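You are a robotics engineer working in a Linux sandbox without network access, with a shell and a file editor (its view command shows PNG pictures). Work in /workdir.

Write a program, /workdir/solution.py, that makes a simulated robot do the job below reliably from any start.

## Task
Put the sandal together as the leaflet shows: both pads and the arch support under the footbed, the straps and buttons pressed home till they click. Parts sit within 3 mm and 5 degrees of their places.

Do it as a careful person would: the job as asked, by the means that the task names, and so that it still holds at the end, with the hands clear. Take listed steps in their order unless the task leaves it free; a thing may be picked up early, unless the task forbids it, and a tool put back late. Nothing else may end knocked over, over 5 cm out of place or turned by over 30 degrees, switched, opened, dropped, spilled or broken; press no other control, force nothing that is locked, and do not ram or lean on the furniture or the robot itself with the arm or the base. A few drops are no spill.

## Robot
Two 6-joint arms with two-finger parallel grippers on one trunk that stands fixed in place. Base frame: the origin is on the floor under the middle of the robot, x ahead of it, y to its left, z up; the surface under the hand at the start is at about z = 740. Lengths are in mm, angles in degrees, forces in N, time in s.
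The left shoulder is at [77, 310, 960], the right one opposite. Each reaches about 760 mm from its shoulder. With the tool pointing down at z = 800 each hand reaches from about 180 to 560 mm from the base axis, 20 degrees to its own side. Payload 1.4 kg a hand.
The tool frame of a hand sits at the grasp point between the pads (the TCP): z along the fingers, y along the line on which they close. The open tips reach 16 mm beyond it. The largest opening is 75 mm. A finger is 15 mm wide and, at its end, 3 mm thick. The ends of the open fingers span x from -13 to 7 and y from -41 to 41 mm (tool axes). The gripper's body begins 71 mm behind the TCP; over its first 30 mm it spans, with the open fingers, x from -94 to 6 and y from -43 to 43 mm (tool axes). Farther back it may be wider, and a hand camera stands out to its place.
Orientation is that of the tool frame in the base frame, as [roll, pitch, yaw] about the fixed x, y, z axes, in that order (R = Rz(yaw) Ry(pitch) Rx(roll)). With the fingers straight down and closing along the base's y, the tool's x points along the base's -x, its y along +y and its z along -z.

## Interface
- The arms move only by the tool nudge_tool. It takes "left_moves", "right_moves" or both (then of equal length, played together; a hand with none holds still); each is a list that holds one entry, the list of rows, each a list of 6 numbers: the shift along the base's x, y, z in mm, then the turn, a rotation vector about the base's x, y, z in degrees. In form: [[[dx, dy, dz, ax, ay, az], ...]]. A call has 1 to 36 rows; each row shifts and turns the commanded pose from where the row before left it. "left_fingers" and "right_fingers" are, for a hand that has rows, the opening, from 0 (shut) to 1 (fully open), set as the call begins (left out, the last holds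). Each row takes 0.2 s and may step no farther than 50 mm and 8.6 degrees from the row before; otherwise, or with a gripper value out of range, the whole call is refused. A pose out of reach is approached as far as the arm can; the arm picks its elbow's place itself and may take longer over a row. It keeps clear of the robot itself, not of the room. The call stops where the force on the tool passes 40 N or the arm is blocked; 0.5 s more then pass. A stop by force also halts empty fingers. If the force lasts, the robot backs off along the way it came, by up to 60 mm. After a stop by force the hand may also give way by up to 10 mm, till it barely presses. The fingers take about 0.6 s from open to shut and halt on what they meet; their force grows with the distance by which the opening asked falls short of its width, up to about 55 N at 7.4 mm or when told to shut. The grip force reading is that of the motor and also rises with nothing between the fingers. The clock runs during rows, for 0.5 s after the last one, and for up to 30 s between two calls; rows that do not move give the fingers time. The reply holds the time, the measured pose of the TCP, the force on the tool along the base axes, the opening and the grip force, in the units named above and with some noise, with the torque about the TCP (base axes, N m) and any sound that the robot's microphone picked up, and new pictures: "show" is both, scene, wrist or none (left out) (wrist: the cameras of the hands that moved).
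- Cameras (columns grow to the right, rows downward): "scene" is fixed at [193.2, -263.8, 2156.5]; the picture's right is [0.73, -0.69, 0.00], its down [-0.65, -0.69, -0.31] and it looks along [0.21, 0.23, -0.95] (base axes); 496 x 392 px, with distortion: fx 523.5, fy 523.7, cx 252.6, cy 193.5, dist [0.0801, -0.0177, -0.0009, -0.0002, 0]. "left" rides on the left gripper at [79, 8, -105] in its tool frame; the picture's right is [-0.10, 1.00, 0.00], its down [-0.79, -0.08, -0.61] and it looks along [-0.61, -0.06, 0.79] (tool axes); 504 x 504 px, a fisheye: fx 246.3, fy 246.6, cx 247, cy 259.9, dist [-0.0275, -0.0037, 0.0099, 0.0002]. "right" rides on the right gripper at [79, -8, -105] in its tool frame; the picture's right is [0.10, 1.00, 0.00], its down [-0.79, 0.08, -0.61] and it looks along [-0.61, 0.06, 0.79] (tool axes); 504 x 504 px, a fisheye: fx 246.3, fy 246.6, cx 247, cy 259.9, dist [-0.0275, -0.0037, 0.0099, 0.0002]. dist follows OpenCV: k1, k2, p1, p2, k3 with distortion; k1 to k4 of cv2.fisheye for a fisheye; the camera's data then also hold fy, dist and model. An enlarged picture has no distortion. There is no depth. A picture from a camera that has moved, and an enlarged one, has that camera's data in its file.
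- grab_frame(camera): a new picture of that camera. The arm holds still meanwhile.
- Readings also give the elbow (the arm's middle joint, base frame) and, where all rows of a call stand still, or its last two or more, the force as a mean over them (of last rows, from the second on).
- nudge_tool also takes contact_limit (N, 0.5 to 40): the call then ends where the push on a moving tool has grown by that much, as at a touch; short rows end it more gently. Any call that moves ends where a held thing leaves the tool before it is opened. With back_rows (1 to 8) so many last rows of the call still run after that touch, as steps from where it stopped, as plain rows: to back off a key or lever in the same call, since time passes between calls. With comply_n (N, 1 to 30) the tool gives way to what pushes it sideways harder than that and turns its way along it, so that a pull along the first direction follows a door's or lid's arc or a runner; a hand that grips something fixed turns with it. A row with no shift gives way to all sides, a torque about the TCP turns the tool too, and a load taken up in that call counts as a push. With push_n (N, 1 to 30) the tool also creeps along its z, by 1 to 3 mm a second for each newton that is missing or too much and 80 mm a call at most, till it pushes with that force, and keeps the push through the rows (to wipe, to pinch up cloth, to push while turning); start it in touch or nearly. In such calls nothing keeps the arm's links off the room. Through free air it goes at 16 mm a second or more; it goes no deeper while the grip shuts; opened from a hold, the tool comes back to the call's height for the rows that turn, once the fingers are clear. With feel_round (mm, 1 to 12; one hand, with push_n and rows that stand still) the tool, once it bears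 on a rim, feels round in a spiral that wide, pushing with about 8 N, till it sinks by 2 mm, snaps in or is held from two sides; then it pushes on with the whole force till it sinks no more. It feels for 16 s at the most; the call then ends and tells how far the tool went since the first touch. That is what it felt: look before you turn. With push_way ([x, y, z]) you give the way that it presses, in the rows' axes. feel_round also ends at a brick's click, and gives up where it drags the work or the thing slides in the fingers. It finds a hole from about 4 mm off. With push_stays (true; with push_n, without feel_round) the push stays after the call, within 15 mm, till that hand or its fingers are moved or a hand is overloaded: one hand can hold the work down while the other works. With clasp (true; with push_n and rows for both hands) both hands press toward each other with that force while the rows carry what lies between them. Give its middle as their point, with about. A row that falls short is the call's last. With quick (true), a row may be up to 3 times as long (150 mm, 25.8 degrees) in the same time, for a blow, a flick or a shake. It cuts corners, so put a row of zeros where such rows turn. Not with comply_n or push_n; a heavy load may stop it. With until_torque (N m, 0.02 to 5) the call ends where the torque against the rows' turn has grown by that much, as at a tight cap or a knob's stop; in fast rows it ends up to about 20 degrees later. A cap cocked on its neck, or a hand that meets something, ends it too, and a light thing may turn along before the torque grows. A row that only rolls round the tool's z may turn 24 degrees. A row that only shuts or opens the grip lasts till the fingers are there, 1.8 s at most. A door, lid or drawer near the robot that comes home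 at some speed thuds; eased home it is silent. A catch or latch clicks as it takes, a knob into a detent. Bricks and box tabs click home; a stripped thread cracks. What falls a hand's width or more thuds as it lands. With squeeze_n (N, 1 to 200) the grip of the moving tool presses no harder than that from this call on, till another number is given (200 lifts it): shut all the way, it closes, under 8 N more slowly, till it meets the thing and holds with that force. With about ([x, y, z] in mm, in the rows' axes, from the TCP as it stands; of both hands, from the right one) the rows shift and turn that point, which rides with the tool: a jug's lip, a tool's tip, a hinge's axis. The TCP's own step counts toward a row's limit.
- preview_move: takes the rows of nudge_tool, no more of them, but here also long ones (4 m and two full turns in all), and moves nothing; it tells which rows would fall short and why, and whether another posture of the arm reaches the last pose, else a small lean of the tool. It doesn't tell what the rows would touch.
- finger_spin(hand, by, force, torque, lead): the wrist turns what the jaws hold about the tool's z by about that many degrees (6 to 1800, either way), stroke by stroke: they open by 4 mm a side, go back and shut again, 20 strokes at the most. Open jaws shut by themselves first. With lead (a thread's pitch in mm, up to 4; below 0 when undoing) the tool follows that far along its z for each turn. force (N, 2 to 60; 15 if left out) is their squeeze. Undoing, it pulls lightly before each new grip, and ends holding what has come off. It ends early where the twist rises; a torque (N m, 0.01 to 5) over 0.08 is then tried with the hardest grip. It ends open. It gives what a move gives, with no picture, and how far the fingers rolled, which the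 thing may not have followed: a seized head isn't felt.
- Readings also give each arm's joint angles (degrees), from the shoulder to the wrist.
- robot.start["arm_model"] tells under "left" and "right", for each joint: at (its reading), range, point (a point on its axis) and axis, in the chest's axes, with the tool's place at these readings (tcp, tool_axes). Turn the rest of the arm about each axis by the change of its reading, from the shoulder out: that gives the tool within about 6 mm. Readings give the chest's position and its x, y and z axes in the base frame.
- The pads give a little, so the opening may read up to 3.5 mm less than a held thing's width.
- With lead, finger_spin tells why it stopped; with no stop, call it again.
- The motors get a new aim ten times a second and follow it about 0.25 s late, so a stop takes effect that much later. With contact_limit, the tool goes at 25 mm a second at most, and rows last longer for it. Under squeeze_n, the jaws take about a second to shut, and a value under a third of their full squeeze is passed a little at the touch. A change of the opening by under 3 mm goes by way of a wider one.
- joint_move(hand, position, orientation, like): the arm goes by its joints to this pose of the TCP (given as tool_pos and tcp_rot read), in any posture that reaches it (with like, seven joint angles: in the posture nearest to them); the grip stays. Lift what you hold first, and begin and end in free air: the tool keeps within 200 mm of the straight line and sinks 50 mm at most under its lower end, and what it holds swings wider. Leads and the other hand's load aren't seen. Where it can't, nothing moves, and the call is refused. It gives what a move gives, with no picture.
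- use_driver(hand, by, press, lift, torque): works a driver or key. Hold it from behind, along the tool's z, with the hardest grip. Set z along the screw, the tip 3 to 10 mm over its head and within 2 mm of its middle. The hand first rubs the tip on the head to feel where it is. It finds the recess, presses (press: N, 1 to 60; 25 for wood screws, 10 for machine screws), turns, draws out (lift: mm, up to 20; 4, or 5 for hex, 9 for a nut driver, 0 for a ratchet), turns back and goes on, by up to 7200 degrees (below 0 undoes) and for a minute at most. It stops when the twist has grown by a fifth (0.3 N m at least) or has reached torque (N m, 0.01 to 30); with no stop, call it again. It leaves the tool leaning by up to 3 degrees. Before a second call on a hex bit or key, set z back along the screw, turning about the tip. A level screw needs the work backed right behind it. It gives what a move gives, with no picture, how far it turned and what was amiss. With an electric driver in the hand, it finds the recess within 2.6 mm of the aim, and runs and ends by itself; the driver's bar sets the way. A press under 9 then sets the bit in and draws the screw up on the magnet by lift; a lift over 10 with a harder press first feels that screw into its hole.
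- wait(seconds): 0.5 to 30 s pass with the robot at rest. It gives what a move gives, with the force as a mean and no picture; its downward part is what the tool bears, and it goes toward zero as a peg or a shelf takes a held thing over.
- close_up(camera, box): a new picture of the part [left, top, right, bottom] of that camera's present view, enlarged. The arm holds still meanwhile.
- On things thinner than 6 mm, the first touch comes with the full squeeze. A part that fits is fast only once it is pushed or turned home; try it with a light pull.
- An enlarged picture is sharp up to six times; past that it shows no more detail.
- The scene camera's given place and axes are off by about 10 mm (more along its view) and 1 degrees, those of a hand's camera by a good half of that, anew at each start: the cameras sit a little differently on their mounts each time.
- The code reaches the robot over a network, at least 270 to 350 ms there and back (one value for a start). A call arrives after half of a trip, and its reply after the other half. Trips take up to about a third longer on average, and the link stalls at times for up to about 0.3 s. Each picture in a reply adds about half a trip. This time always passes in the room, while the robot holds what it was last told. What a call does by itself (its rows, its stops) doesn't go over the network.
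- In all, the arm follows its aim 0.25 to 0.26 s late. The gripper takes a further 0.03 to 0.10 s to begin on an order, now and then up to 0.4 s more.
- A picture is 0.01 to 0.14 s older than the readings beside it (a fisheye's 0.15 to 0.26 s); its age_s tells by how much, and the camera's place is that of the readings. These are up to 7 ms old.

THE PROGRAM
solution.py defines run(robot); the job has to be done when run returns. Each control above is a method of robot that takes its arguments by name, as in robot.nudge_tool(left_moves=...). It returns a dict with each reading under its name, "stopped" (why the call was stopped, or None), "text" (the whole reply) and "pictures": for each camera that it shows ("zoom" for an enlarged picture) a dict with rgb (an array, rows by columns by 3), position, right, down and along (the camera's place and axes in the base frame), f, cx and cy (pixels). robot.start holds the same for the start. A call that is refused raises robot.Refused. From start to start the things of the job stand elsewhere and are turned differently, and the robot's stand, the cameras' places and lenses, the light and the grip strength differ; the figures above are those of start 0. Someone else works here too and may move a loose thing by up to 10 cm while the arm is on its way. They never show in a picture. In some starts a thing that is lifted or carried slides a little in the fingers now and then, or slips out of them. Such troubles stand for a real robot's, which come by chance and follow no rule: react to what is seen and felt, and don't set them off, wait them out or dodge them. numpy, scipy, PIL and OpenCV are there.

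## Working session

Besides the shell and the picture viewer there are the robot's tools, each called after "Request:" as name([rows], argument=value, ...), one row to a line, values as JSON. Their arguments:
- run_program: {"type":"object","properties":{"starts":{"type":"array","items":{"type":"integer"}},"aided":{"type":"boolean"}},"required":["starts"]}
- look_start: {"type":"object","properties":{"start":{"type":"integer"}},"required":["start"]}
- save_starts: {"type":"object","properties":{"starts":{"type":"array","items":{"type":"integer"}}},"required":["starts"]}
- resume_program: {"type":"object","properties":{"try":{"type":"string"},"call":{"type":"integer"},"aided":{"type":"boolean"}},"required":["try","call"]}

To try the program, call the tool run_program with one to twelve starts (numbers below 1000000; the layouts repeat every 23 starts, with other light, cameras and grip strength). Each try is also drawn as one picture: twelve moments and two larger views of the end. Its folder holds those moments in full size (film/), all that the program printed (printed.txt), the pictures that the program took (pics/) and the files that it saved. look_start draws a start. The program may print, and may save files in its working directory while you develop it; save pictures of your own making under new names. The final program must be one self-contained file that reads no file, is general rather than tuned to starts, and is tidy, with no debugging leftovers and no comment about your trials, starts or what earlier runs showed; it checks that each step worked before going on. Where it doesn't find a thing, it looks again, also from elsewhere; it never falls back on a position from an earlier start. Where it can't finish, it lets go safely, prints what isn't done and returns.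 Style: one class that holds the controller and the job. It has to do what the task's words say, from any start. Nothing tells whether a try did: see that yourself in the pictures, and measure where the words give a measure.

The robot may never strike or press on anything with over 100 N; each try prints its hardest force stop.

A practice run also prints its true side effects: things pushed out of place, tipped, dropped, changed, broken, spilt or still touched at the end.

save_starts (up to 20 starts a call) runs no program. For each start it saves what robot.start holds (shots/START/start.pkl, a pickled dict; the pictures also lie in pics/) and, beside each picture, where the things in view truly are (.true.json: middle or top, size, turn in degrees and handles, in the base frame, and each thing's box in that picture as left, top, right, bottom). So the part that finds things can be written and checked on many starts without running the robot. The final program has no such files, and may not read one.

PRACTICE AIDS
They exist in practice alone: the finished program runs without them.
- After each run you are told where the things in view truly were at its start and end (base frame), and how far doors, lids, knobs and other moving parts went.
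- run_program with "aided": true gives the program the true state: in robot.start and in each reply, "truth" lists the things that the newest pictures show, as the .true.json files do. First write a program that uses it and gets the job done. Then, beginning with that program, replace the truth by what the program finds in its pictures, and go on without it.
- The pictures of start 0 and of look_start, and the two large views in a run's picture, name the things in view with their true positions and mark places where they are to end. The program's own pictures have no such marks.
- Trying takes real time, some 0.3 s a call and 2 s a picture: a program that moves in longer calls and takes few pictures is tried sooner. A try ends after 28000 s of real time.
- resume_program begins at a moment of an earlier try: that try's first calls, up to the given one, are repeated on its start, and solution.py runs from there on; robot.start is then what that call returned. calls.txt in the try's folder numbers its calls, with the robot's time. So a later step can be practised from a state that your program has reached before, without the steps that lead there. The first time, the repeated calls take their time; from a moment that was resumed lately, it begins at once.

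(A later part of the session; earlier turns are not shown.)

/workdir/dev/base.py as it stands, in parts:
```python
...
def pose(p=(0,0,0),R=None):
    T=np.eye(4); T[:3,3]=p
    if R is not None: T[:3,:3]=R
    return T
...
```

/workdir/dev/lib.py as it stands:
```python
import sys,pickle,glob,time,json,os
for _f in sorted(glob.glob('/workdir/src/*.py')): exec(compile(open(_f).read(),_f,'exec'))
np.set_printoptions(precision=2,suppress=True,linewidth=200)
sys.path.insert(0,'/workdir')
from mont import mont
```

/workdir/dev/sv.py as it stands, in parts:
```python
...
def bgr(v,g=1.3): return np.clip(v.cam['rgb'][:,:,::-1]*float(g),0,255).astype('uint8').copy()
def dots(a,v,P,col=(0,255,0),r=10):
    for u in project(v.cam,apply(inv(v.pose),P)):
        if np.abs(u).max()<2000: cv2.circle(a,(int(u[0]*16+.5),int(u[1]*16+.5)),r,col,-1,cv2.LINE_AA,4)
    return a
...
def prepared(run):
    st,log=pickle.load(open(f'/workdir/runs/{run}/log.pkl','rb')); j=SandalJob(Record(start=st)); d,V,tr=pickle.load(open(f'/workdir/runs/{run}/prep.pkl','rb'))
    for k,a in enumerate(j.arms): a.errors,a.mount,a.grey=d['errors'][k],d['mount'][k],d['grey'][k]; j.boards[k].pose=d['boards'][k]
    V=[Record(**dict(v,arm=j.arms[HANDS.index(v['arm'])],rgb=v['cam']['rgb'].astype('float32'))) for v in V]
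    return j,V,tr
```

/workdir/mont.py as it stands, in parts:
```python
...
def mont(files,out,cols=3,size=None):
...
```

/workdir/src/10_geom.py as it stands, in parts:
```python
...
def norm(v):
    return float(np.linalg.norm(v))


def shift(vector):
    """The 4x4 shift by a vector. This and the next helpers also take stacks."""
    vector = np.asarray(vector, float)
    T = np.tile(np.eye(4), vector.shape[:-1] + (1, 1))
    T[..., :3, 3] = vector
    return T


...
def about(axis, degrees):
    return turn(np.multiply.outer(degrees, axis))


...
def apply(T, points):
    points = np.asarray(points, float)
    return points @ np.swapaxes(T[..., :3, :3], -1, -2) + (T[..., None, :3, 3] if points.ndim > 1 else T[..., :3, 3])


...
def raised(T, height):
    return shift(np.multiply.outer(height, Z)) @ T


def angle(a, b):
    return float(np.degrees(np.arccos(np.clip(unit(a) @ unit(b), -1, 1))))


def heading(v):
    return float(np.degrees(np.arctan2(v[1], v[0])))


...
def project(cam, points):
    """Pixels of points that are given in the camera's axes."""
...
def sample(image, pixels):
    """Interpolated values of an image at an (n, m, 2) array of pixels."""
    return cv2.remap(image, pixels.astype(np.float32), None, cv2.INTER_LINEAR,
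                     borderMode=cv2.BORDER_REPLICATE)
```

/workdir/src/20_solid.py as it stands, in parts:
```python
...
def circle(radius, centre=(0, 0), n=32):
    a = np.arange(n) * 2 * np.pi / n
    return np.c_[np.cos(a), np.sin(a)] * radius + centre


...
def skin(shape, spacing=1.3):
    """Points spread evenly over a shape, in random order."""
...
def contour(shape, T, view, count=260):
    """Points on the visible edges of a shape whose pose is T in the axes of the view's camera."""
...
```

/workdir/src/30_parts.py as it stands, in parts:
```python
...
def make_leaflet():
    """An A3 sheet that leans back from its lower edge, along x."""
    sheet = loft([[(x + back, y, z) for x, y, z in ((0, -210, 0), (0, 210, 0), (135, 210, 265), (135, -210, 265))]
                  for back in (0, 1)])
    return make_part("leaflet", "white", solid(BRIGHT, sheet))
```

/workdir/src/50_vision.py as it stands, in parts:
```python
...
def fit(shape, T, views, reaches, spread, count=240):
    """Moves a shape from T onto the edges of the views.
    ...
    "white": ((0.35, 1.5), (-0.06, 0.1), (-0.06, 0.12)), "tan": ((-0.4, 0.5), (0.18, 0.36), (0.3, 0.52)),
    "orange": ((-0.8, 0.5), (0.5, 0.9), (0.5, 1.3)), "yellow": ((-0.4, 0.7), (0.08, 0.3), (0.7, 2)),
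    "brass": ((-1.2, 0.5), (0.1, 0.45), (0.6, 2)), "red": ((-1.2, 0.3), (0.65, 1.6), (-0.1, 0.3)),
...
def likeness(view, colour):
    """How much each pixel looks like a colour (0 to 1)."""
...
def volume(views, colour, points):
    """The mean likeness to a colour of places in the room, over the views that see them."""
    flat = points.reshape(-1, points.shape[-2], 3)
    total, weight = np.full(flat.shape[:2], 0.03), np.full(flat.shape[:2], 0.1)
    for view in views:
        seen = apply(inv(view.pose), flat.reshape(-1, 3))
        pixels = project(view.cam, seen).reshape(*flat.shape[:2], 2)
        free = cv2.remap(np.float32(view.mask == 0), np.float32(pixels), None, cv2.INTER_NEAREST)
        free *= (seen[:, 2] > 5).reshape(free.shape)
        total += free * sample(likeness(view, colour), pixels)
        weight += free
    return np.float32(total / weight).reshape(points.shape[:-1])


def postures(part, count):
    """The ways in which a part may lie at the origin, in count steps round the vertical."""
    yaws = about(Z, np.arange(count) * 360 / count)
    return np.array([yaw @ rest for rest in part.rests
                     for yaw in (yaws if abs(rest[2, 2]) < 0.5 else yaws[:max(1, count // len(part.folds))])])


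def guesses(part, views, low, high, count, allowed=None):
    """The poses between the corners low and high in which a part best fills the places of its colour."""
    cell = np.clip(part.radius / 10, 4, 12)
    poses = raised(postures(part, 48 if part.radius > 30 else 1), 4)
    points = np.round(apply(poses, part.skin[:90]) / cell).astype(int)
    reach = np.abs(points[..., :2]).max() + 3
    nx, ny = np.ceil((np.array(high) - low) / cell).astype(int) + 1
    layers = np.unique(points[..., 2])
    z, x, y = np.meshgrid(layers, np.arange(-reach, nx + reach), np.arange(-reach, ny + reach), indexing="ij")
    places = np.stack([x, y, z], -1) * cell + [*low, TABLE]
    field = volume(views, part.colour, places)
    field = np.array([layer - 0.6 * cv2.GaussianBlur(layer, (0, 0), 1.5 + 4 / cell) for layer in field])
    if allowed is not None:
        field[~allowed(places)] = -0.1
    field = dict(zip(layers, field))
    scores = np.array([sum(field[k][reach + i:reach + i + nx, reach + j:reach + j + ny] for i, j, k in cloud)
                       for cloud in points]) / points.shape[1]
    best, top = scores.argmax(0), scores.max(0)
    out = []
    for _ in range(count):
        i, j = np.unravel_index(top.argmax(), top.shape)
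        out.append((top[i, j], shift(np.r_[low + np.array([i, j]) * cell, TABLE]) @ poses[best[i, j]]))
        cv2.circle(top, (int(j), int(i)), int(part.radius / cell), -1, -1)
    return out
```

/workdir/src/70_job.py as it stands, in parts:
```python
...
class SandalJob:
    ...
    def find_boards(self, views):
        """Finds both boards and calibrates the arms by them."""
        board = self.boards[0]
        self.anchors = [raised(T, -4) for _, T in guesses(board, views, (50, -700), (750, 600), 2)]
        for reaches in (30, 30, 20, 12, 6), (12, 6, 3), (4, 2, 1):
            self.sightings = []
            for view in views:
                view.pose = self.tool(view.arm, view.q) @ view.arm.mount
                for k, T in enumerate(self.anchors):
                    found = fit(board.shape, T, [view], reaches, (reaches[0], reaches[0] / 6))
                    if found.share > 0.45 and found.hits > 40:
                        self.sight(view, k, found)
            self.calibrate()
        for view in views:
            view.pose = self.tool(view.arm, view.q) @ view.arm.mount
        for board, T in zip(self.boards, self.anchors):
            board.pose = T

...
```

```bash
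cd /workdir && cat > dev/t_like.py <<'E'
exec(open('/workdir/dev/sv.py').read())
ims=[]
for s,k in ((100,7),(102,9),(103,1)):
    j,V,tr=prepared(f'011_start{s}'); v=V[k]; ims.append(bgr(v,1))
    ims.append(np.uint8(255*np.dstack([likeness(v,'white'),likeness(v,'brass'),np.maximum(likeness(v,'tan'),(v.mask>0)*.25)])))
    x,y=np.meshgrid(np.arange(900,60,-2.),np.arange(520,-700,-2.),indexing='ij'); P=np.stack([x,y,x*0+756],-1)
    ims.append(np.uint8(255*np.dstack([volume(V,c,P) for c in ('white','brass','tan')])))
mont(ims,'/workdir/pics/a.png',3)
E
OMP_NUM_THREADS=1 python3 dev/t_like.py
```

```text
(no output)
```

View /workdir/pics/a.png

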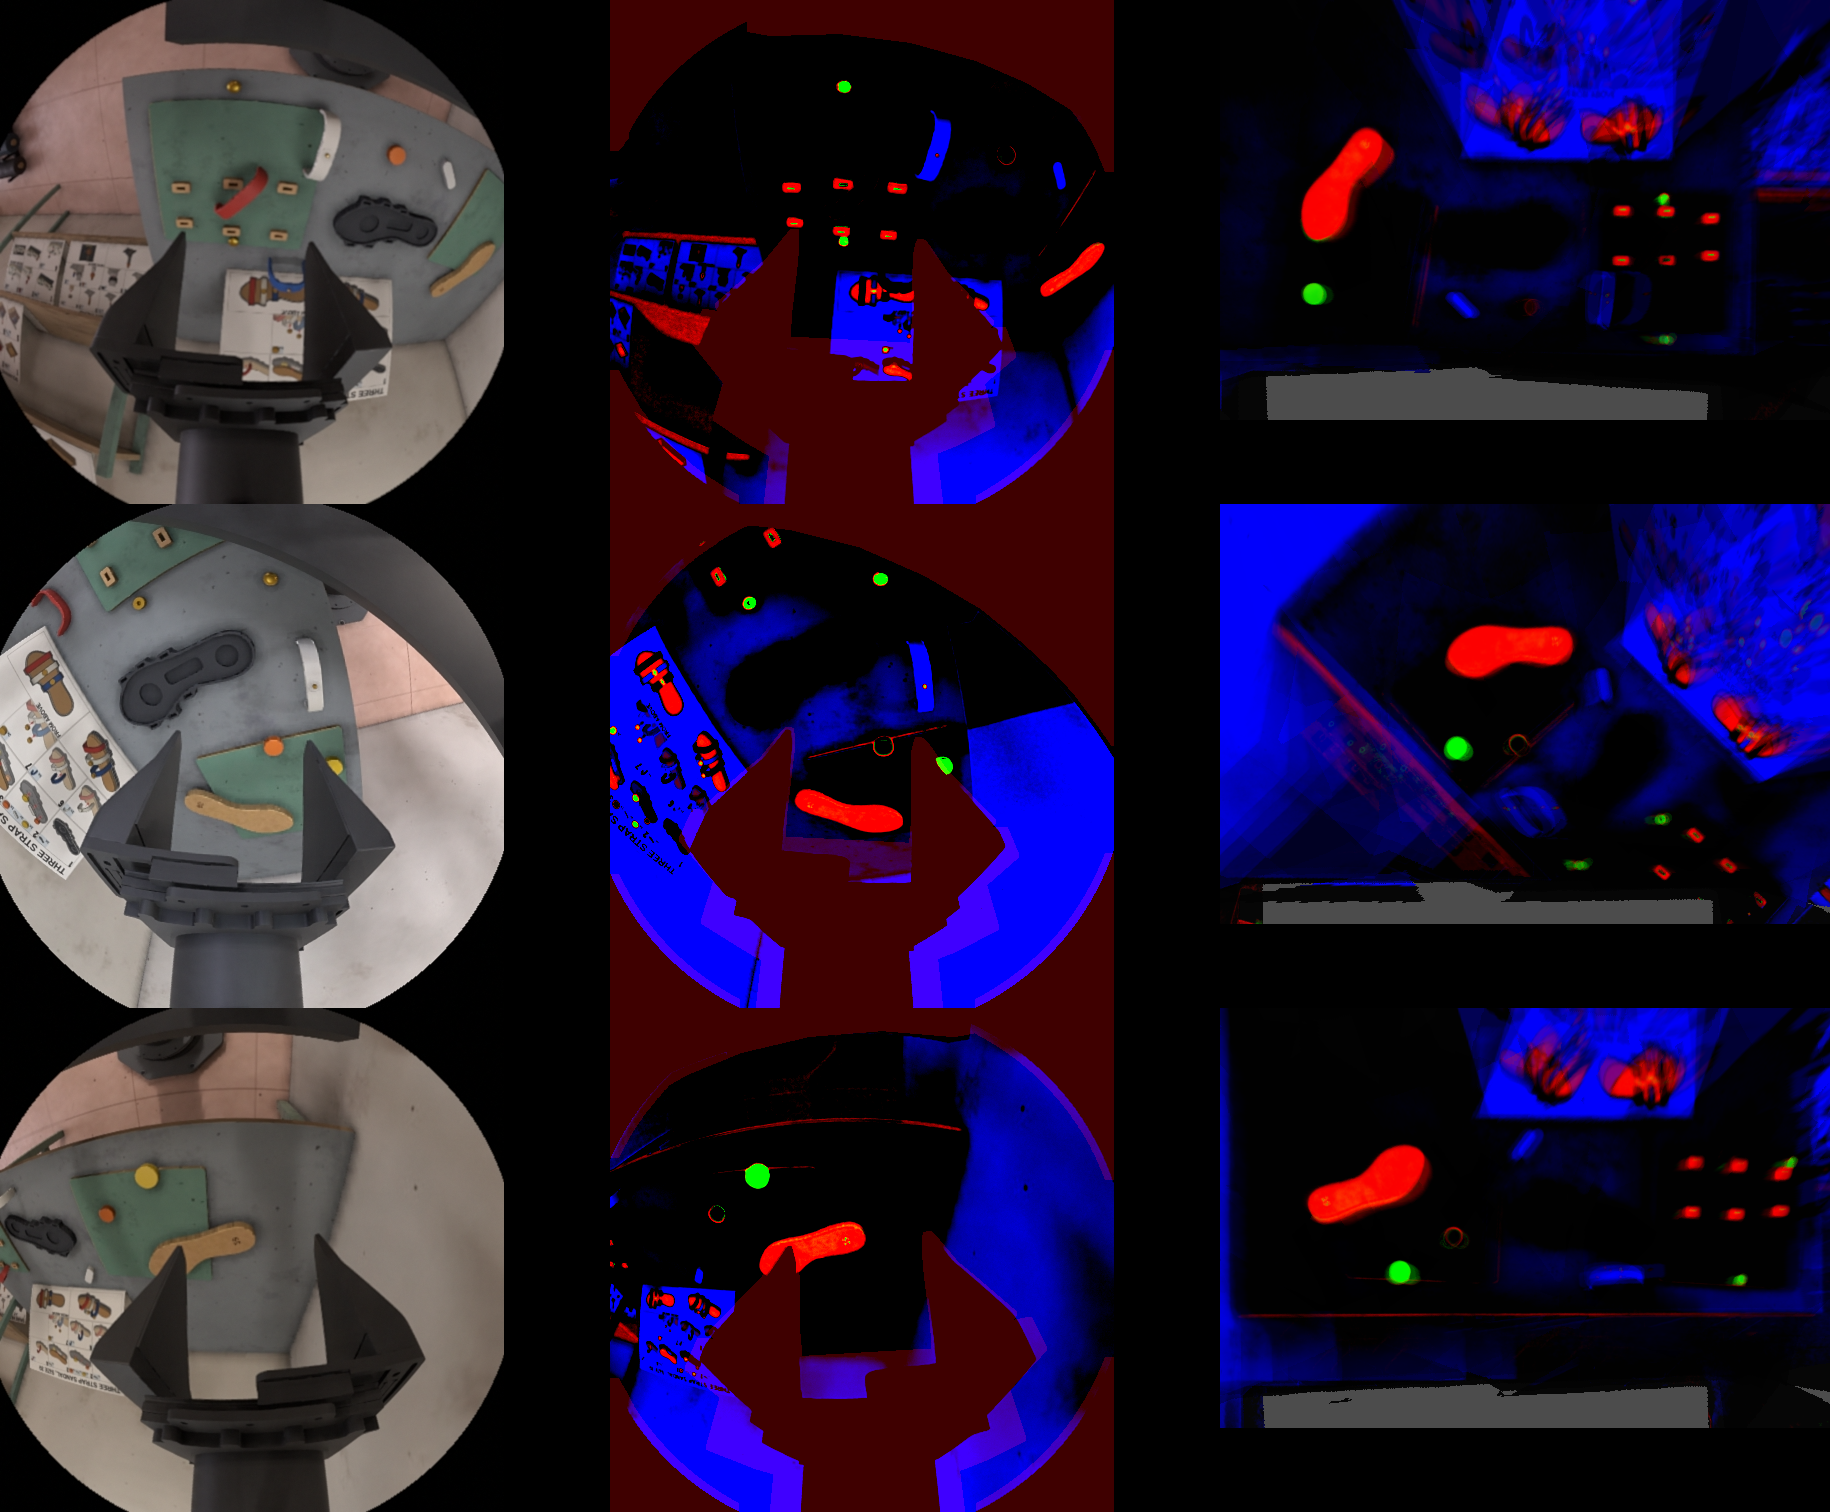

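```bash
cd /workdir && python3 - <<'E'
p='src/50_vision.py'; s=open(p).read()
s=s.replace("layer - 0.6 * cv2.GaussianBlur(layer, (0, 0), 1.5 + 4 / cell)","layer - cv2.GaussianBlur(layer, (0, 0), (8 + 0.3 * part.radius) / cell)")
open(p,'w').write(s)
E
cat > dev/t_find.py <<'E'
exec(open('/workdir/dev/sv.py').read())
ims=[]
for s in map(int,sys.argv[1:]):
    j,V,tr=prepared(f'011_start{s}'); print('==',s)
    B=np.array([b.pose[:2,3] for b in j.boards]); low,high=B.min(0)-280,B.max(0)+280
    for part in [make_leaflet()]:
        t0=time.time(); lf=part.name=='leaflet'
        G=guesses(part,V,low,high+200*lf,4); t1=time.time()
        T=[t for t in tr if part.name.split()[0] in t['name'] and 'board' not in t['name']]
        o=part.name[:8].ljust(8)+' %.1fs'%(t1-t0); R=[]
        for sc,P in G:
            f=fit(part.shape,P,V,(30,20,12,6,4),(30,30,5,.3,.3,10),80); R.append(f)
            c=apply(f.pose,part.middle); d=min([norm(t['c']-c) for t in T]+[999]); o+=' | %.2f %.2f %3d (%d %d y%d)'%(sc,f.share,f.hits,*f.pose[:2,3],heading(f.pose[:3,0]))
        print(o,'%.1f'%(time.time()-t1))
        f=max(R,key=lambda f:f.hits); v=V[8]; ims.append(dots(bgr(v,1),v,apply(f.pose,contour(part.shape,inv(v.pose)@f.pose,v,100).P),(255,0,255),20))
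mont(ims,'/workdir/pics/a.png',4,400)
E
OMP_NUM_THREADS=1 python3 dev/t_find.py $(seq 100 111)
```

```text
== 100
leaflet  2.2s | 0.22 0.32  99 (395 634 y-91) | 0.21 0.18  49 (793 -349 y100) | 0.19 0.38 126 (601 -134 y179) | 0.16 0.10  40 (567 -581 y-173) 0.5
== 101
leaflet  1.0s | 0.20 0.10  29 (790 -72 y128) | 0.19 0.13  35 (838 -402 y45) | 0.18 0.29 123 (540 585 y-91) | 0.17 0.17  53 (579 -697 y-166) 0.6
== 102
leaflet  1.0s | 0.25 0.09  35 (494 -557 y175) | 0.18 0.13  30 (164 -733 y143) | 0.15 0.15   3 (-199 363 y25) | 0.14 0.24  10 (27 205 y11) 0.5
== 103
leaflet  0.9s | 0.21 0.11  37 (791 -257 y-141) | 0.20 0.13  30 (629 -706 y-172) | 0.19 0.09  37 (857 -129 y69) | 0.18 0.18  51 (828 -553 y39) 0.7
== 104
leaflet  1.3s | 0.23 0.12  31 (698 197 y-62) | 0.19 0.15  35 (810 -232 y52) | 0.17 0.07  12 (132 679 y4) | 0.17 0.33 109 (554 692 y-91) 0.6
== 105
leaflet  0.9s | 0.22 0.12  35 (702 30 y143) | 0.20 0.13  34 (755 -336 y44) | 0.16 0.09  30 (569 -588 y178) | 0.16 0.41 106 (366 705 y-89) 0.6
== 106
leaflet  0.7s | 0.19 0.12  43 (744 -25 y-132) | 0.17 0.30 130 (671 604 y-89) | 0.17 0.33  94 (967 -296 y92) | 0.16 0.16  65 (395 609 y-92) 0.4
== 107
leaflet  0.8s | 0.20 0.22  48 (789 -60 y-171) | 0.20 0.15  34 (844 -391 y48) | 0.20 0.31 107 (388 642 y-91) | 0.17 0.13  42 (551 -612 y-165) 0.4
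== 108
leaflet  0.9s | 0.19 0.10  36 (377 -376 y-177) | 0.19 0.06  25 (570 570 y-103) | 0.19 0.16  55 (760 6 y-91) | 0.17 0.05  14 (903 621 y-70) 0.5
== 109
leaflet  0.8s | 0.28 0.17  41 (851 -408 y57) | 0.20 0.31 127 (631 641 y-91) | 0.18 0.24  78 (342 642 y-90) | 0.17 0.14  51 (699 35 y-82) 0.6
== 110
leaflet  0.9s | 0.20 0.21  60 (791 -91 y-139) | 0.17 0.31  75 (373 695 y-90) | 0.16 0.29  96 (625 695 y-89) | 0.16 0.15  43 (668 102 y-163) 0.8
== 111
leaflet  1.0s | 0.21 0.10  40 (761 -323 y-151) | 0.21 0.05  19 (355 485 y-104) | 0.19 0.15  57 (637 -700 y-154) | 0.19 0.10  38 (912 -529 y-139) 0.6
```

View /workdir/pics/a.png

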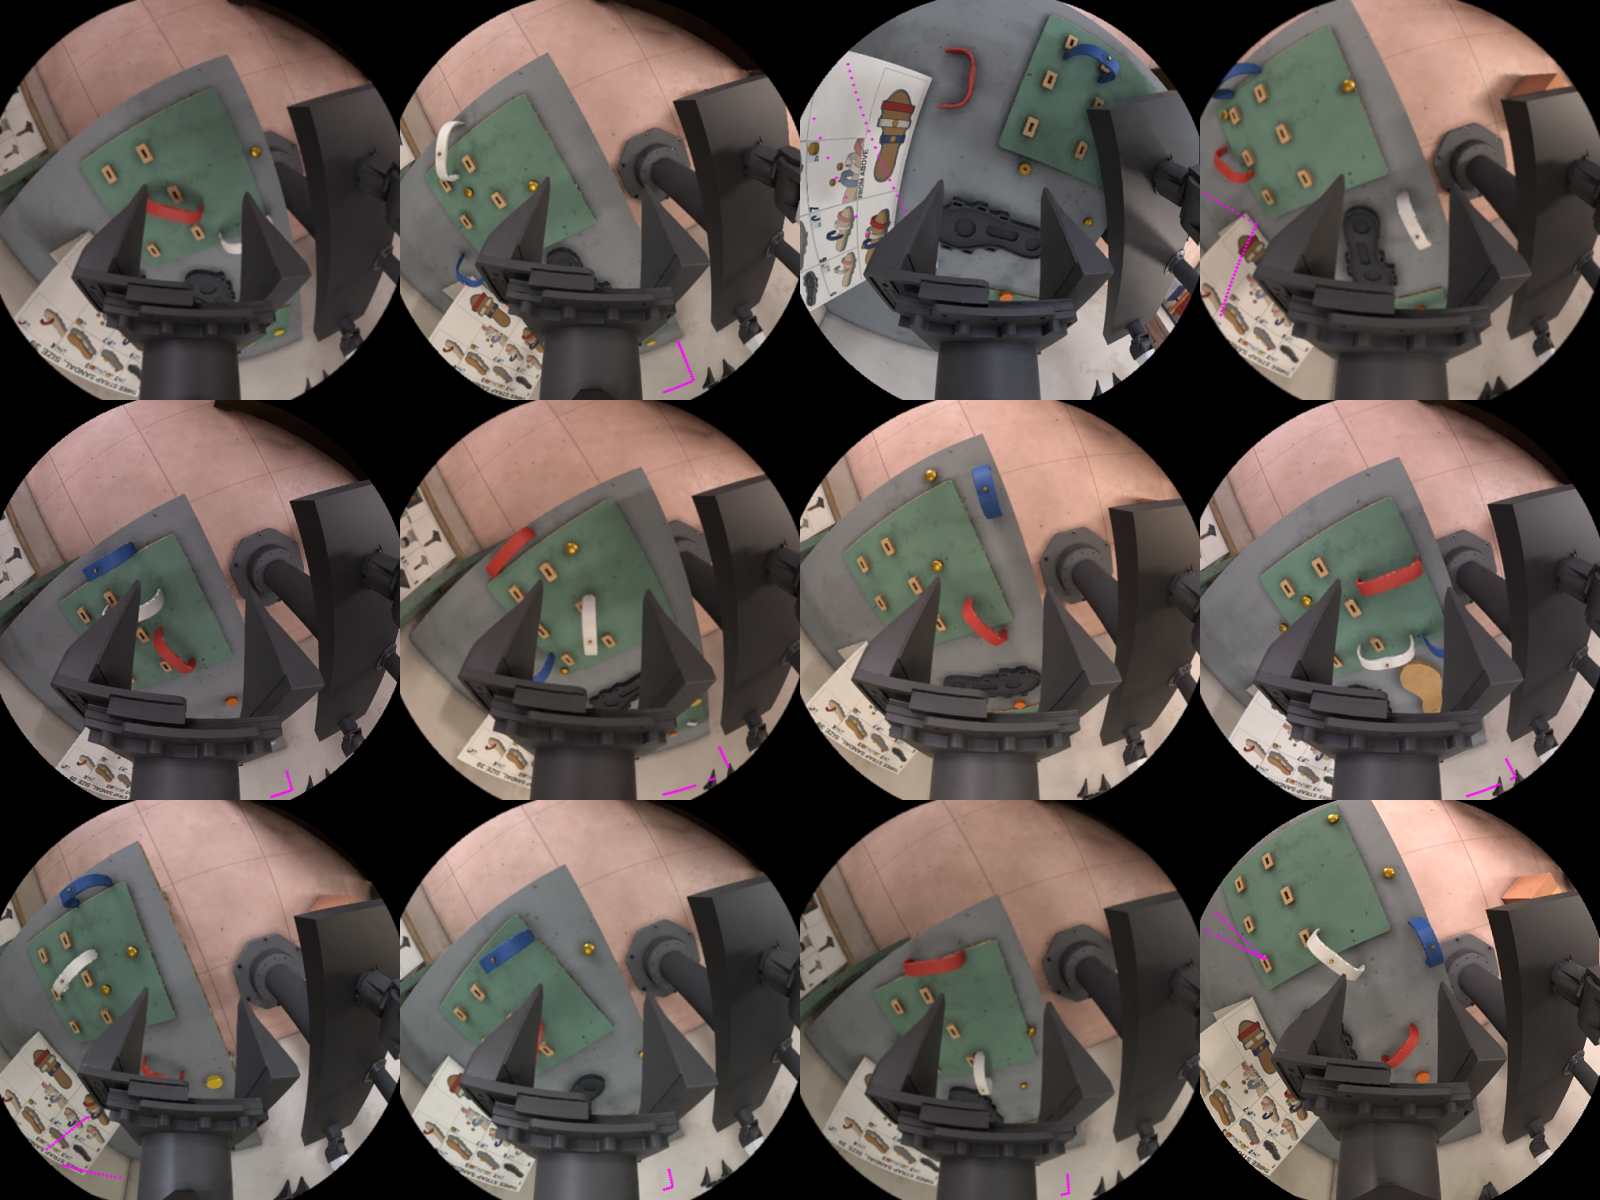

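```bash
cd /workdir && python3 - <<'E'
p='src/50_vision.py'; s=open(p).read()
i=s.index('def guesses(')
s=s[:i]+'''def guesses(views, colour, marks, poses, low, high, count, allowed=None):
    """Where between the corners low and high, in one of the poses, marks best stand out in a colour."""
    radius = np.linalg.norm(marks - marks.mean(0), axis=1).max()
    cell = np.clip(radius / 10, 4, 10)
    points = np.round(apply(poses, marks) / cell).astype(int)
    reach = np.abs(points[..., :2]).max() + 3
    nx, ny = np.ceil((np.array(high) - low) / cell).astype(int) + 1
    layers = np.unique(points[..., 2])
    z, x, y = np.meshgrid(layers, np.arange(-reach, nx + reach), np.arange(-reach, ny + reach), indexing="ij")
    places = np.stack([x, y, z], -1) * cell + [*low, TABLE]
    field = volume(views, colour, places)
    field = np.array([layer - cv2.GaussianBlur(layer, (0, 0), min(8 + 0.6 * radius, 40) / cell) for layer in field])
    if allowed is not None:
        field[~allowed(places)] = -0.1
    field = dict(zip(layers, field))
    scores = np.array([sum(field[k][reach + i:reach + i + nx, reach + j:reach + j + ny] for i, j, k in cloud)
                       for cloud in points]) / len(marks)
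    best, top = scores.argmax(0), scores.max(0)
    out = []
    for _ in range(count):
        i, j = np.unravel_index(top.argmax(), top.shape)
        out.append((top[i, j], shift(np.r_[low + np.array([i, j]) * cell, TABLE]) @ poses[best[i, j]]))
        cv2.circle(top, (int(j), int(i)), int(min(radius + 5, 70) / cell), -1, -1)
    return out


'''
open(p,'w').write(s)
p='src/70_job.py'; s=open(p).read()
s=s.replace("[raised(T, -4) for _, T in guesses(board, views, (50, -700), (750, 600), 2)]","[T for _, T in guesses(board, views, (50, -700), (750, 600), 2)]")
open(p,'w').write(s)
E
cat > dev/t_find.py <<'E'
exec(open('/workdir/dev/sv.py').read())
ims=[]
for s in map(int,sys.argv[1:]):
    j,V,tr=prepared(f'011_start{s}')
    B=np.array([b.pose[:2,3] for b in j.boards]); B=B[np.argsort(B[:,1])]; facing=heading(B[1]-B[0])-90
    mid=B.mean(0)+about(Z,facing)[:2,0]*200
    part=make_leaflet(); t0=time.time()
    up=np.linspace(0,1,8)[:,None]*[70,0,137]
    marks=np.vstack([np.linspace((5,-200,6),(5,200,6),40),up+(5,200,6),up+(5,-200,6)])
    G=guesses(V,'white',marks,about(Z,facing+np.arange(-30,31,3.)),mid-250,mid+250,4); t1=time.time()
    o='%d %.1fs f%d'%(s,t1-t0,facing); R=[]
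    for sc,P in G:
        f=fit(part.shape,P,V,(20,12,6,4),(30,30,5,.3,1,10),80); R.append(f)
        o+=' | %.2f %.2f %3d (%d %d y%d)'%(sc,f.share,f.hits,*f.pose[:2,3],heading(f.pose[:3,0]))
    print(o,'%.1f'%(time.time()-t1))
    f=max(R,key=lambda f:f.hits); v=V[9]; ims.append(dots(bgr(v,1),v,apply(f.pose,contour(part.shape,inv(v.pose)@f.pose,v,100).P),(255,0,255),25))
mont(ims,'/workdir/pics/a.png',4,320)
E
OMP_NUM_THREADS=1 python3 dev/t_find.py $(seq 100 111)
```

```text
100 1.1s f-1 | 0.43 0.82 272 (601 -175 y0) | 0.24 0.40 147 (601 -258 y0) | 0.23 0.46 135 (603 -64 y0) | 0.21 0.43 126 (604 36 y0) 0.6
101 0.4s f0 | 0.45 0.81 214 (724 -88 y-1) | 0.28 0.52 143 (726 -10 y-1) | 0.25 0.48 140 (720 -197 y-1) | 0.22 0.28  90 (718 -266 y-1) 0.6
102 0.4s f-44 | 0.43 0.66 234 (498 -429 y-45) | 0.26 0.51 181 (545 -381 y-44) | 0.26 0.45 170 (438 -489 y-44) | 0.22 0.35 130 (377 -550 y-44) 0.6
103 0.4s f0 | 0.45 0.81 286 (711 -217 y0) | 0.27 0.42 140 (710 -137 y0) | 0.26 0.41 135 (709 -319 y0) | 0.21 0.35 109 (711 -34 y0) 0.7
104 0.4s f-3 | 0.48 0.86 220 (734 36 y-3) | 0.29 0.49 127 (730 -42 y-4) | 0.28 0.55 137 (741 118 y-3) | 0.23 0.40  96 (724 -128 y-4) 0.5
105 0.4s f3 | 0.48 0.77 219 (633 -10 y-2) | 0.27 0.43 119 (638 69 y-2) | 0.26 0.41 122 (630 -109 y-2) | 0.21 0.19  70 (620 -209 y-5) 0.6
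106 0.4s f2 | 0.46 0.65 209 (764 -93 y0) | 0.26 0.35 112 (762 -13 y0) | 0.24 0.32 109 (765 -175 y0) | 0.20 0.23  79 (762 -267 y0) 0.6
107 0.4s f-2 | 0.46 0.79 197 (679 -76 y9) | 0.29 0.43 110 (695 -157 y9) | 0.28 0.50 128 (670 -7 y9) | 0.24 0.28  82 (704 -249 y9) 0.6
108 0.4s f0 | 0.49 0.80 238 (793 -190 y5) | 0.30 0.45 118 (783 -111 y5) | 0.28 0.38 116 (799 -285 y6) | 0.22 0.30  87 (804 -360 y5) 0.6
109 0.4s f3 | 0.48 0.61 173 (746 -158 y7) | 0.27 0.35 107 (760 -262 y7) | 0.27 0.39 110 (735 -79 y8) | 0.20 0.29  87 (720 18 y8) 0.6
110 0.4s f0 | 0.49 0.67 222 (742 -114 y19) | 0.31 0.36 112 (716 -37 y19) | 0.30 0.35 116 (774 -208 y18) | 0.22 0.31  93 (681 49 y21) 0.6
111 0.4s f0 | 0.46 0.74 273 (679 -255 y-11) | 0.28 0.43 153 (688 -187 y-10) | 0.26 0.40 139 (658 -359 y-10) | 0.23 0.20  74 (633 -431 y-17) 0.7
```

View /workdir/pics/a.png

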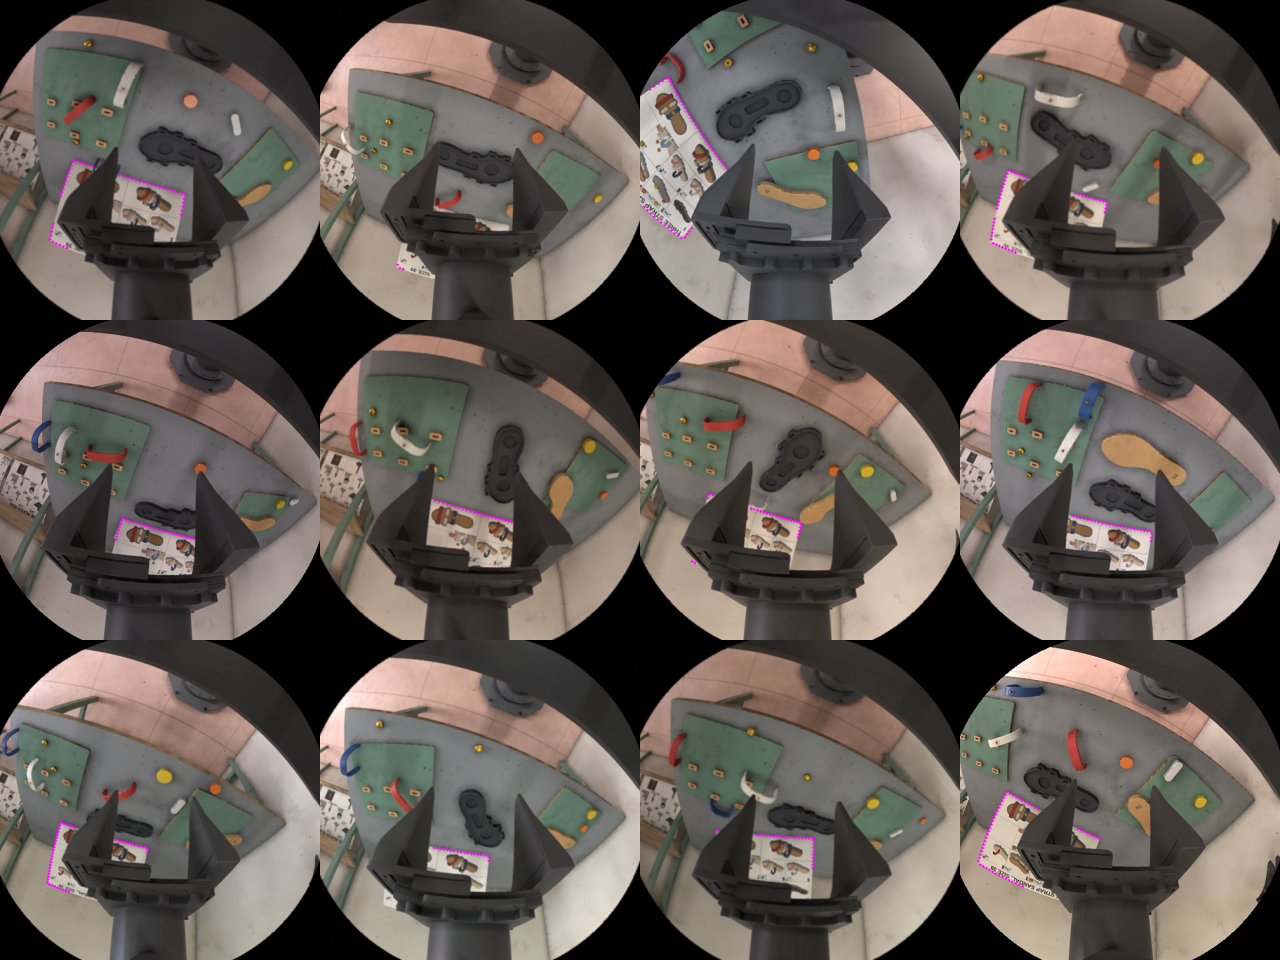

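```bash
cd /workdir && python3 - <<'E'
p='src/50_vision.py'; s=open(p).read()
s=s.replace('"yellow": ((-0.4, 0.7)','"yellow": ((-0.9, 0.7)')
s=s.replace("total += free * sample(likeness(view, colour), pixels)","total += free * sample(likeness(view, colour) * view.unexplained, pixels)")
s=s.replace('''def postures(''','''def explain(views, thing):
    """Takes the pixels that show a thing out of all further searches."""
    for view in views:
        corners = apply(inv(view.pose) @ thing.pose, thing.shape.V if len(thing.shape.V) > 8 else thing.skin[:3000])
        pixels = np.int32(np.clip(project(view.cam, corners), -2000, 2000))
        cover = np.zeros_like(view.mask)
        for piece in pixels[thing.shape.triangles] if len(thing.shape.V) > 8 else [cv2.convexHull(pixels)]:
            cv2.fillConvexPoly(cover, piece, 1)
        view.unexplained = view.unexplained * (1 - cv2.dilate(cover, np.ones((7, 7))) * np.minimum(1, 3 * likeness(view, thing.colour)))


def postures(''')
open(p,'w').write(s)
E
cat > dev/t_find.py <<'E'
exec(open('/workdir/dev/sv.py').read())
for s in map(int,sys.argv[1:]):
    j,V,tr=prepared(f'011_start{s}'); t0=time.time(); o=str(s)
    for v in V: v.unexplained=np.float32(1)
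    B=np.array([b.pose[:2,3] for b in j.boards]); B=B[np.argsort(B[:,1])]; facing=heading(B[1]-B[0])-90
    mid=B.mean(0)+about(Z,facing)[:2,0]*200; low,high=B.min(0)-280,B.max(0)+280
    part=make_leaflet()
    up=np.linspace(0,1,8)[:,None]*[70,0,137]
    marks=np.vstack([np.linspace((5,-200,6),(5,200,6),40),up+(5,200,6),up+(5,-200,6)])
    G=guesses(V,'white',marks,about(Z,facing+np.arange(-30,31,3.)),mid-250,mid+250,1)
    part.pose=fit(part.shape,G[0][1],V,(20,12,6,4),(30,30,5,.3,1,10),80).pose; explain(V,part); lf=part
    def allowed(P):
        x,y,z=np.moveaxis(apply(inv(lf.pose),P.reshape(-1,3)).reshape(P.shape),-1,0); return (np.abs(y)>215)|(x<z*.5-3)
    for part in sorted([j.outsole]+j.steps,key=lambda p:-p.radius):
        G=guesses(V,part.colour,part.skin[:90],raised(postures(part,48 if part.radius>30 else 1),4),low,high,2,allowed)
        T=[t for t in tr if part.name.split()[0] in t['name'] and 'board' not in t['name']]
        R=[]
        for sc,P in G:
            W=sorted(V,key=lambda v:norm(v.pose[:3,3]-P[:3,3]))
            f=fit(part.shape,P,W,(10,7,5,3,2),(8,12),60); f.sc=sc; R.append(f)
        f=max(R,key=lambda f:f.share*f.sc); part.pose=f.pose; explain(V,part); c=apply(f.pose,part.middle); t=min(T,key=lambda t:norm(t['c']-c))
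        o+='\n  %-7s d%3d tilt %3d/%3d '%(part.name[:7],norm(t['c']-c),angle(f.pose[:3,2],Z),t['tilt'])+' '.join('%.2f/%.2f'%(f.sc,f.share) for f in R) if norm(t['c']-c)>6 or abs(angle(f.pose[:3,2],Z)-t['tilt'])>5 or f.share<.6 or R[1].sc>.6*R[0].sc else ''
    print(o,'%.1f'%(time.time()-t0))
E
export OMP_NUM_THREADS=1; python3 dev/t_find.py $(seq 100 105) > o1.txt & python3 dev/t_find.py $(seq 106 111) > o2.txt; wait; cat o1.txt o2.txt
```

```text
100
  outsole d  4 tilt   0/  0 0.29/0.56 0.22/0.17
  footbed d  1 tilt   0/  0 0.35/0.85 0.24/0.27
  middle  d  2 tilt   2/  0 0.45/0.70 0.27/0.11
  instep  d  6 tilt   1/  0 0.46/0.83 0.29/0.13
  arch su d  8 tilt  37/  0 0.47/0.42 0.27/0.15
  ball pa d  3 tilt  12/  0 0.41/0.70 0.14/0.72
  heel pa d  4 tilt   5/  0 0.26/0.77 0.16/0.73
  button  d  6 tilt  10/  0 0.42/0.72 0.37/0.61
  button  d  1 tilt  96/  0 0.37/0.61 0.13/0.55 14.1
101
  outsole d  3 tilt   0/  0 0.32/0.65 0.22/0.14
  footbed d  0 tilt   8/  8 0.34/0.93 0.27/0.11
  middle  d  6 tilt   4/  5 0.31/0.63 0.26/0.17
  instep  d  3 tilt   0/  0 0.44/0.83 0.37/0.35
  toe str d  3 tilt   0/  0 0.47/0.74 0.32/0.31
  ball pa d  2 tilt  10/  0 0.36/0.82 0.15/0.80
  heel pa d  3 tilt   1/  0 0.39/0.84 0.25/0.85
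  button  d  2 tilt   6/  0 0.48/0.60 0.38/0.77
  button  d  3 tilt   8/  0 0.48/0.60 0.13/0.62 11.2
102
  outsole d  2 tilt   0/  0 0.26/0.68 0.19/0.21
  footbed d  0 tilt   1/  0 0.35/0.92 0.24/0.18
  middle  d  4 tilt   0/  0 0.39/0.61 0.30/0.10
  arch su d  7 tilt  14/  0 0.37/0.63 0.26/0.33
  ball pa d  3 tilt   8/  0 0.47/0.64 0.17/0.70
  button  d  6 tilt   7/180 0.48/0.76 0.44/0.62
  button  d  3 tilt  75/  0 0.44/0.62 0.15/0.00 11.3
103
  outsole d  2 tilt   0/  0 0.30/0.69 0.21/0.17
  footbed d  0 tilt   0/  0 0.35/0.97 0.25/0.24
  middle  d  1 tilt   0/  0 0.48/0.79 0.30/0.40
  instep  d  2 tilt   1/  0 0.42/0.88 0.29/0.19
  toe str d  2 tilt   4/  5 0.53/0.81 0.32/0.17
  arch su d  7 tilt  17/  0 0.46/0.67 0.32/0.42
  button  d  1 tilt  14/  0 0.49/0.61 0.34/0.67
  button  d  2 tilt 170/  0 0.34/0.67 0.19/0.46 10.4
104
  outsole d  3 tilt   0/  0 0.29/0.64 0.17/0.19
  footbed d  0 tilt   0/  0 0.37/0.97 0.24/0.19
  ball pa d  2 tilt  12/  0 0.48/0.98 0.14/0.93
  heel pa d  2 tilt   3/  0 0.36/0.89 0.24/0.90
  button  d  1 tilt  81/  0 0.41/0.59 0.25/0.71
  button  d  3 tilt 170/  0 0.25/0.71 0.12/0.18 9.9
105
  outsole d  3 tilt   1/  0 0.28/0.66 0.19/0.16
  footbed d  1 tilt   0/  0 0.36/0.80 0.25/0.27
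  arch su d  3 tilt  10/  0 0.49/0.69 0.21/0.22
  ball pa d  3 tilt  11/  0 0.51/0.91 0.16/0.77
  button  d  3 tilt  78/  0 0.44/0.51 0.44/0.64
  button  d  3 tilt  10/  0 0.44/0.51 0.15/0.00 9.0
106
  outsole d  5 tilt   0/  0 0.26/0.67 0.22/0.15
  footbed d  0 tilt   0/  0 0.34/0.82 0.26/0.20
  middle  d508 tilt  77/  0 0.28/0.18 0.26/0.11
  instep  d  2 tilt   0/  0 0.51/0.83 0.35/0.19
  arch su d549 tilt   4/  0 0.25/0.19 0.19/0.22
  button  d  2 tilt 168/  0 0.42/0.55 0.28/0.55
  button  d  2 tilt  96/  0 0.28/0.55 0.13/0.54 14.1
107
  outsole d  6 tilt   1/  0 0.27/0.65 0.23/0.24
  footbed d  5 tilt   2/  0 0.38/0.74 0.25/0.22
  middle  d  2 tilt   1/  0 0.42/0.62 0.29/0.20
  arch su d  7 tilt  15/  0 0.50/0.58 0.23/0.17
  ball pa d  2 tilt   6/  0 0.42/0.72 0.15/0.68
  heel pa d  2 tilt   5/  0 0.41/0.84 0.15/0.82
  button  d  3 tilt  82/  0 0.44/0.58 0.35/0.65
  button  d  7 tilt  14/  0 0.35/0.65 0.13/0.48 11.2
108
  outsole d  2 tilt   1/  0 0.27/0.62 0.21/0.18
  footbed d  1 tilt   1/  0 0.35/0.98 0.24/0.22
  arch su d  6 tilt  25/  0 0.46/0.63 0.32/0.30
  button  d  1 tilt  11/  0 0.43/0.70 0.43/0.61
  button  d  2 tilt   8/  0 0.43/0.61 0.14/0.60 9.8
109
  outsole d  5 tilt   0/  0 0.30/0.58 0.19/0.21
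  footbed d  2 tilt   0/  0 0.37/0.85 0.26/0.24
  middle  d  4 tilt   4/  5 0.36/0.71 0.27/0.17
  ball pa d  4 tilt  17/  0 0.47/0.76 0.16/0.73
  button  d  6 tilt  16/  0 0.42/0.63 0.39/0.64
  button  d  3 tilt  10/  0 0.39/0.64 0.13/0.27 10.2
110
  outsole d  5 tilt   1/  0 0.29/0.50 0.23/0.16
  footbed d  2 tilt   1/  0 0.33/0.79 0.23/0.24
  middle  d  4 tilt   5/  5 0.46/0.56 0.25/0.20
  instep  d  7 tilt 101/101 0.50/0.71 0.22/0.18
  arch su d  4 tilt  26/  0 0.51/0.49 0.24/0.23
  ball pa d  5 tilt  14/  0 0.43/0.73 0.16/0.73
  button  d  5 tilt  11/ 40 0.50/0.62 0.36/0.69
  button  d  3 tilt  85/  0 0.36/0.69 0.15/0.32 9.4
111
  outsole d  6 tilt   0/  0 0.29/0.63 0.23/0.22
  footbed d  1 tilt   0/  0 0.34/0.87 0.25/0.12
  instep  d  1 tilt   0/  0 0.54/0.71 0.35/0.15
  arch su d  7 tilt  34/  0 0.52/0.61 0.25/0.27
  heel pa d  5 tilt   5/  0 0.38/0.82 0.20/0.83
  button  d  2 tilt   9/  0 0.28/0.59 0.28/0.60
  button  d  2 tilt   5/  0 0.28/0.60 0.17/0.25 8.7
```

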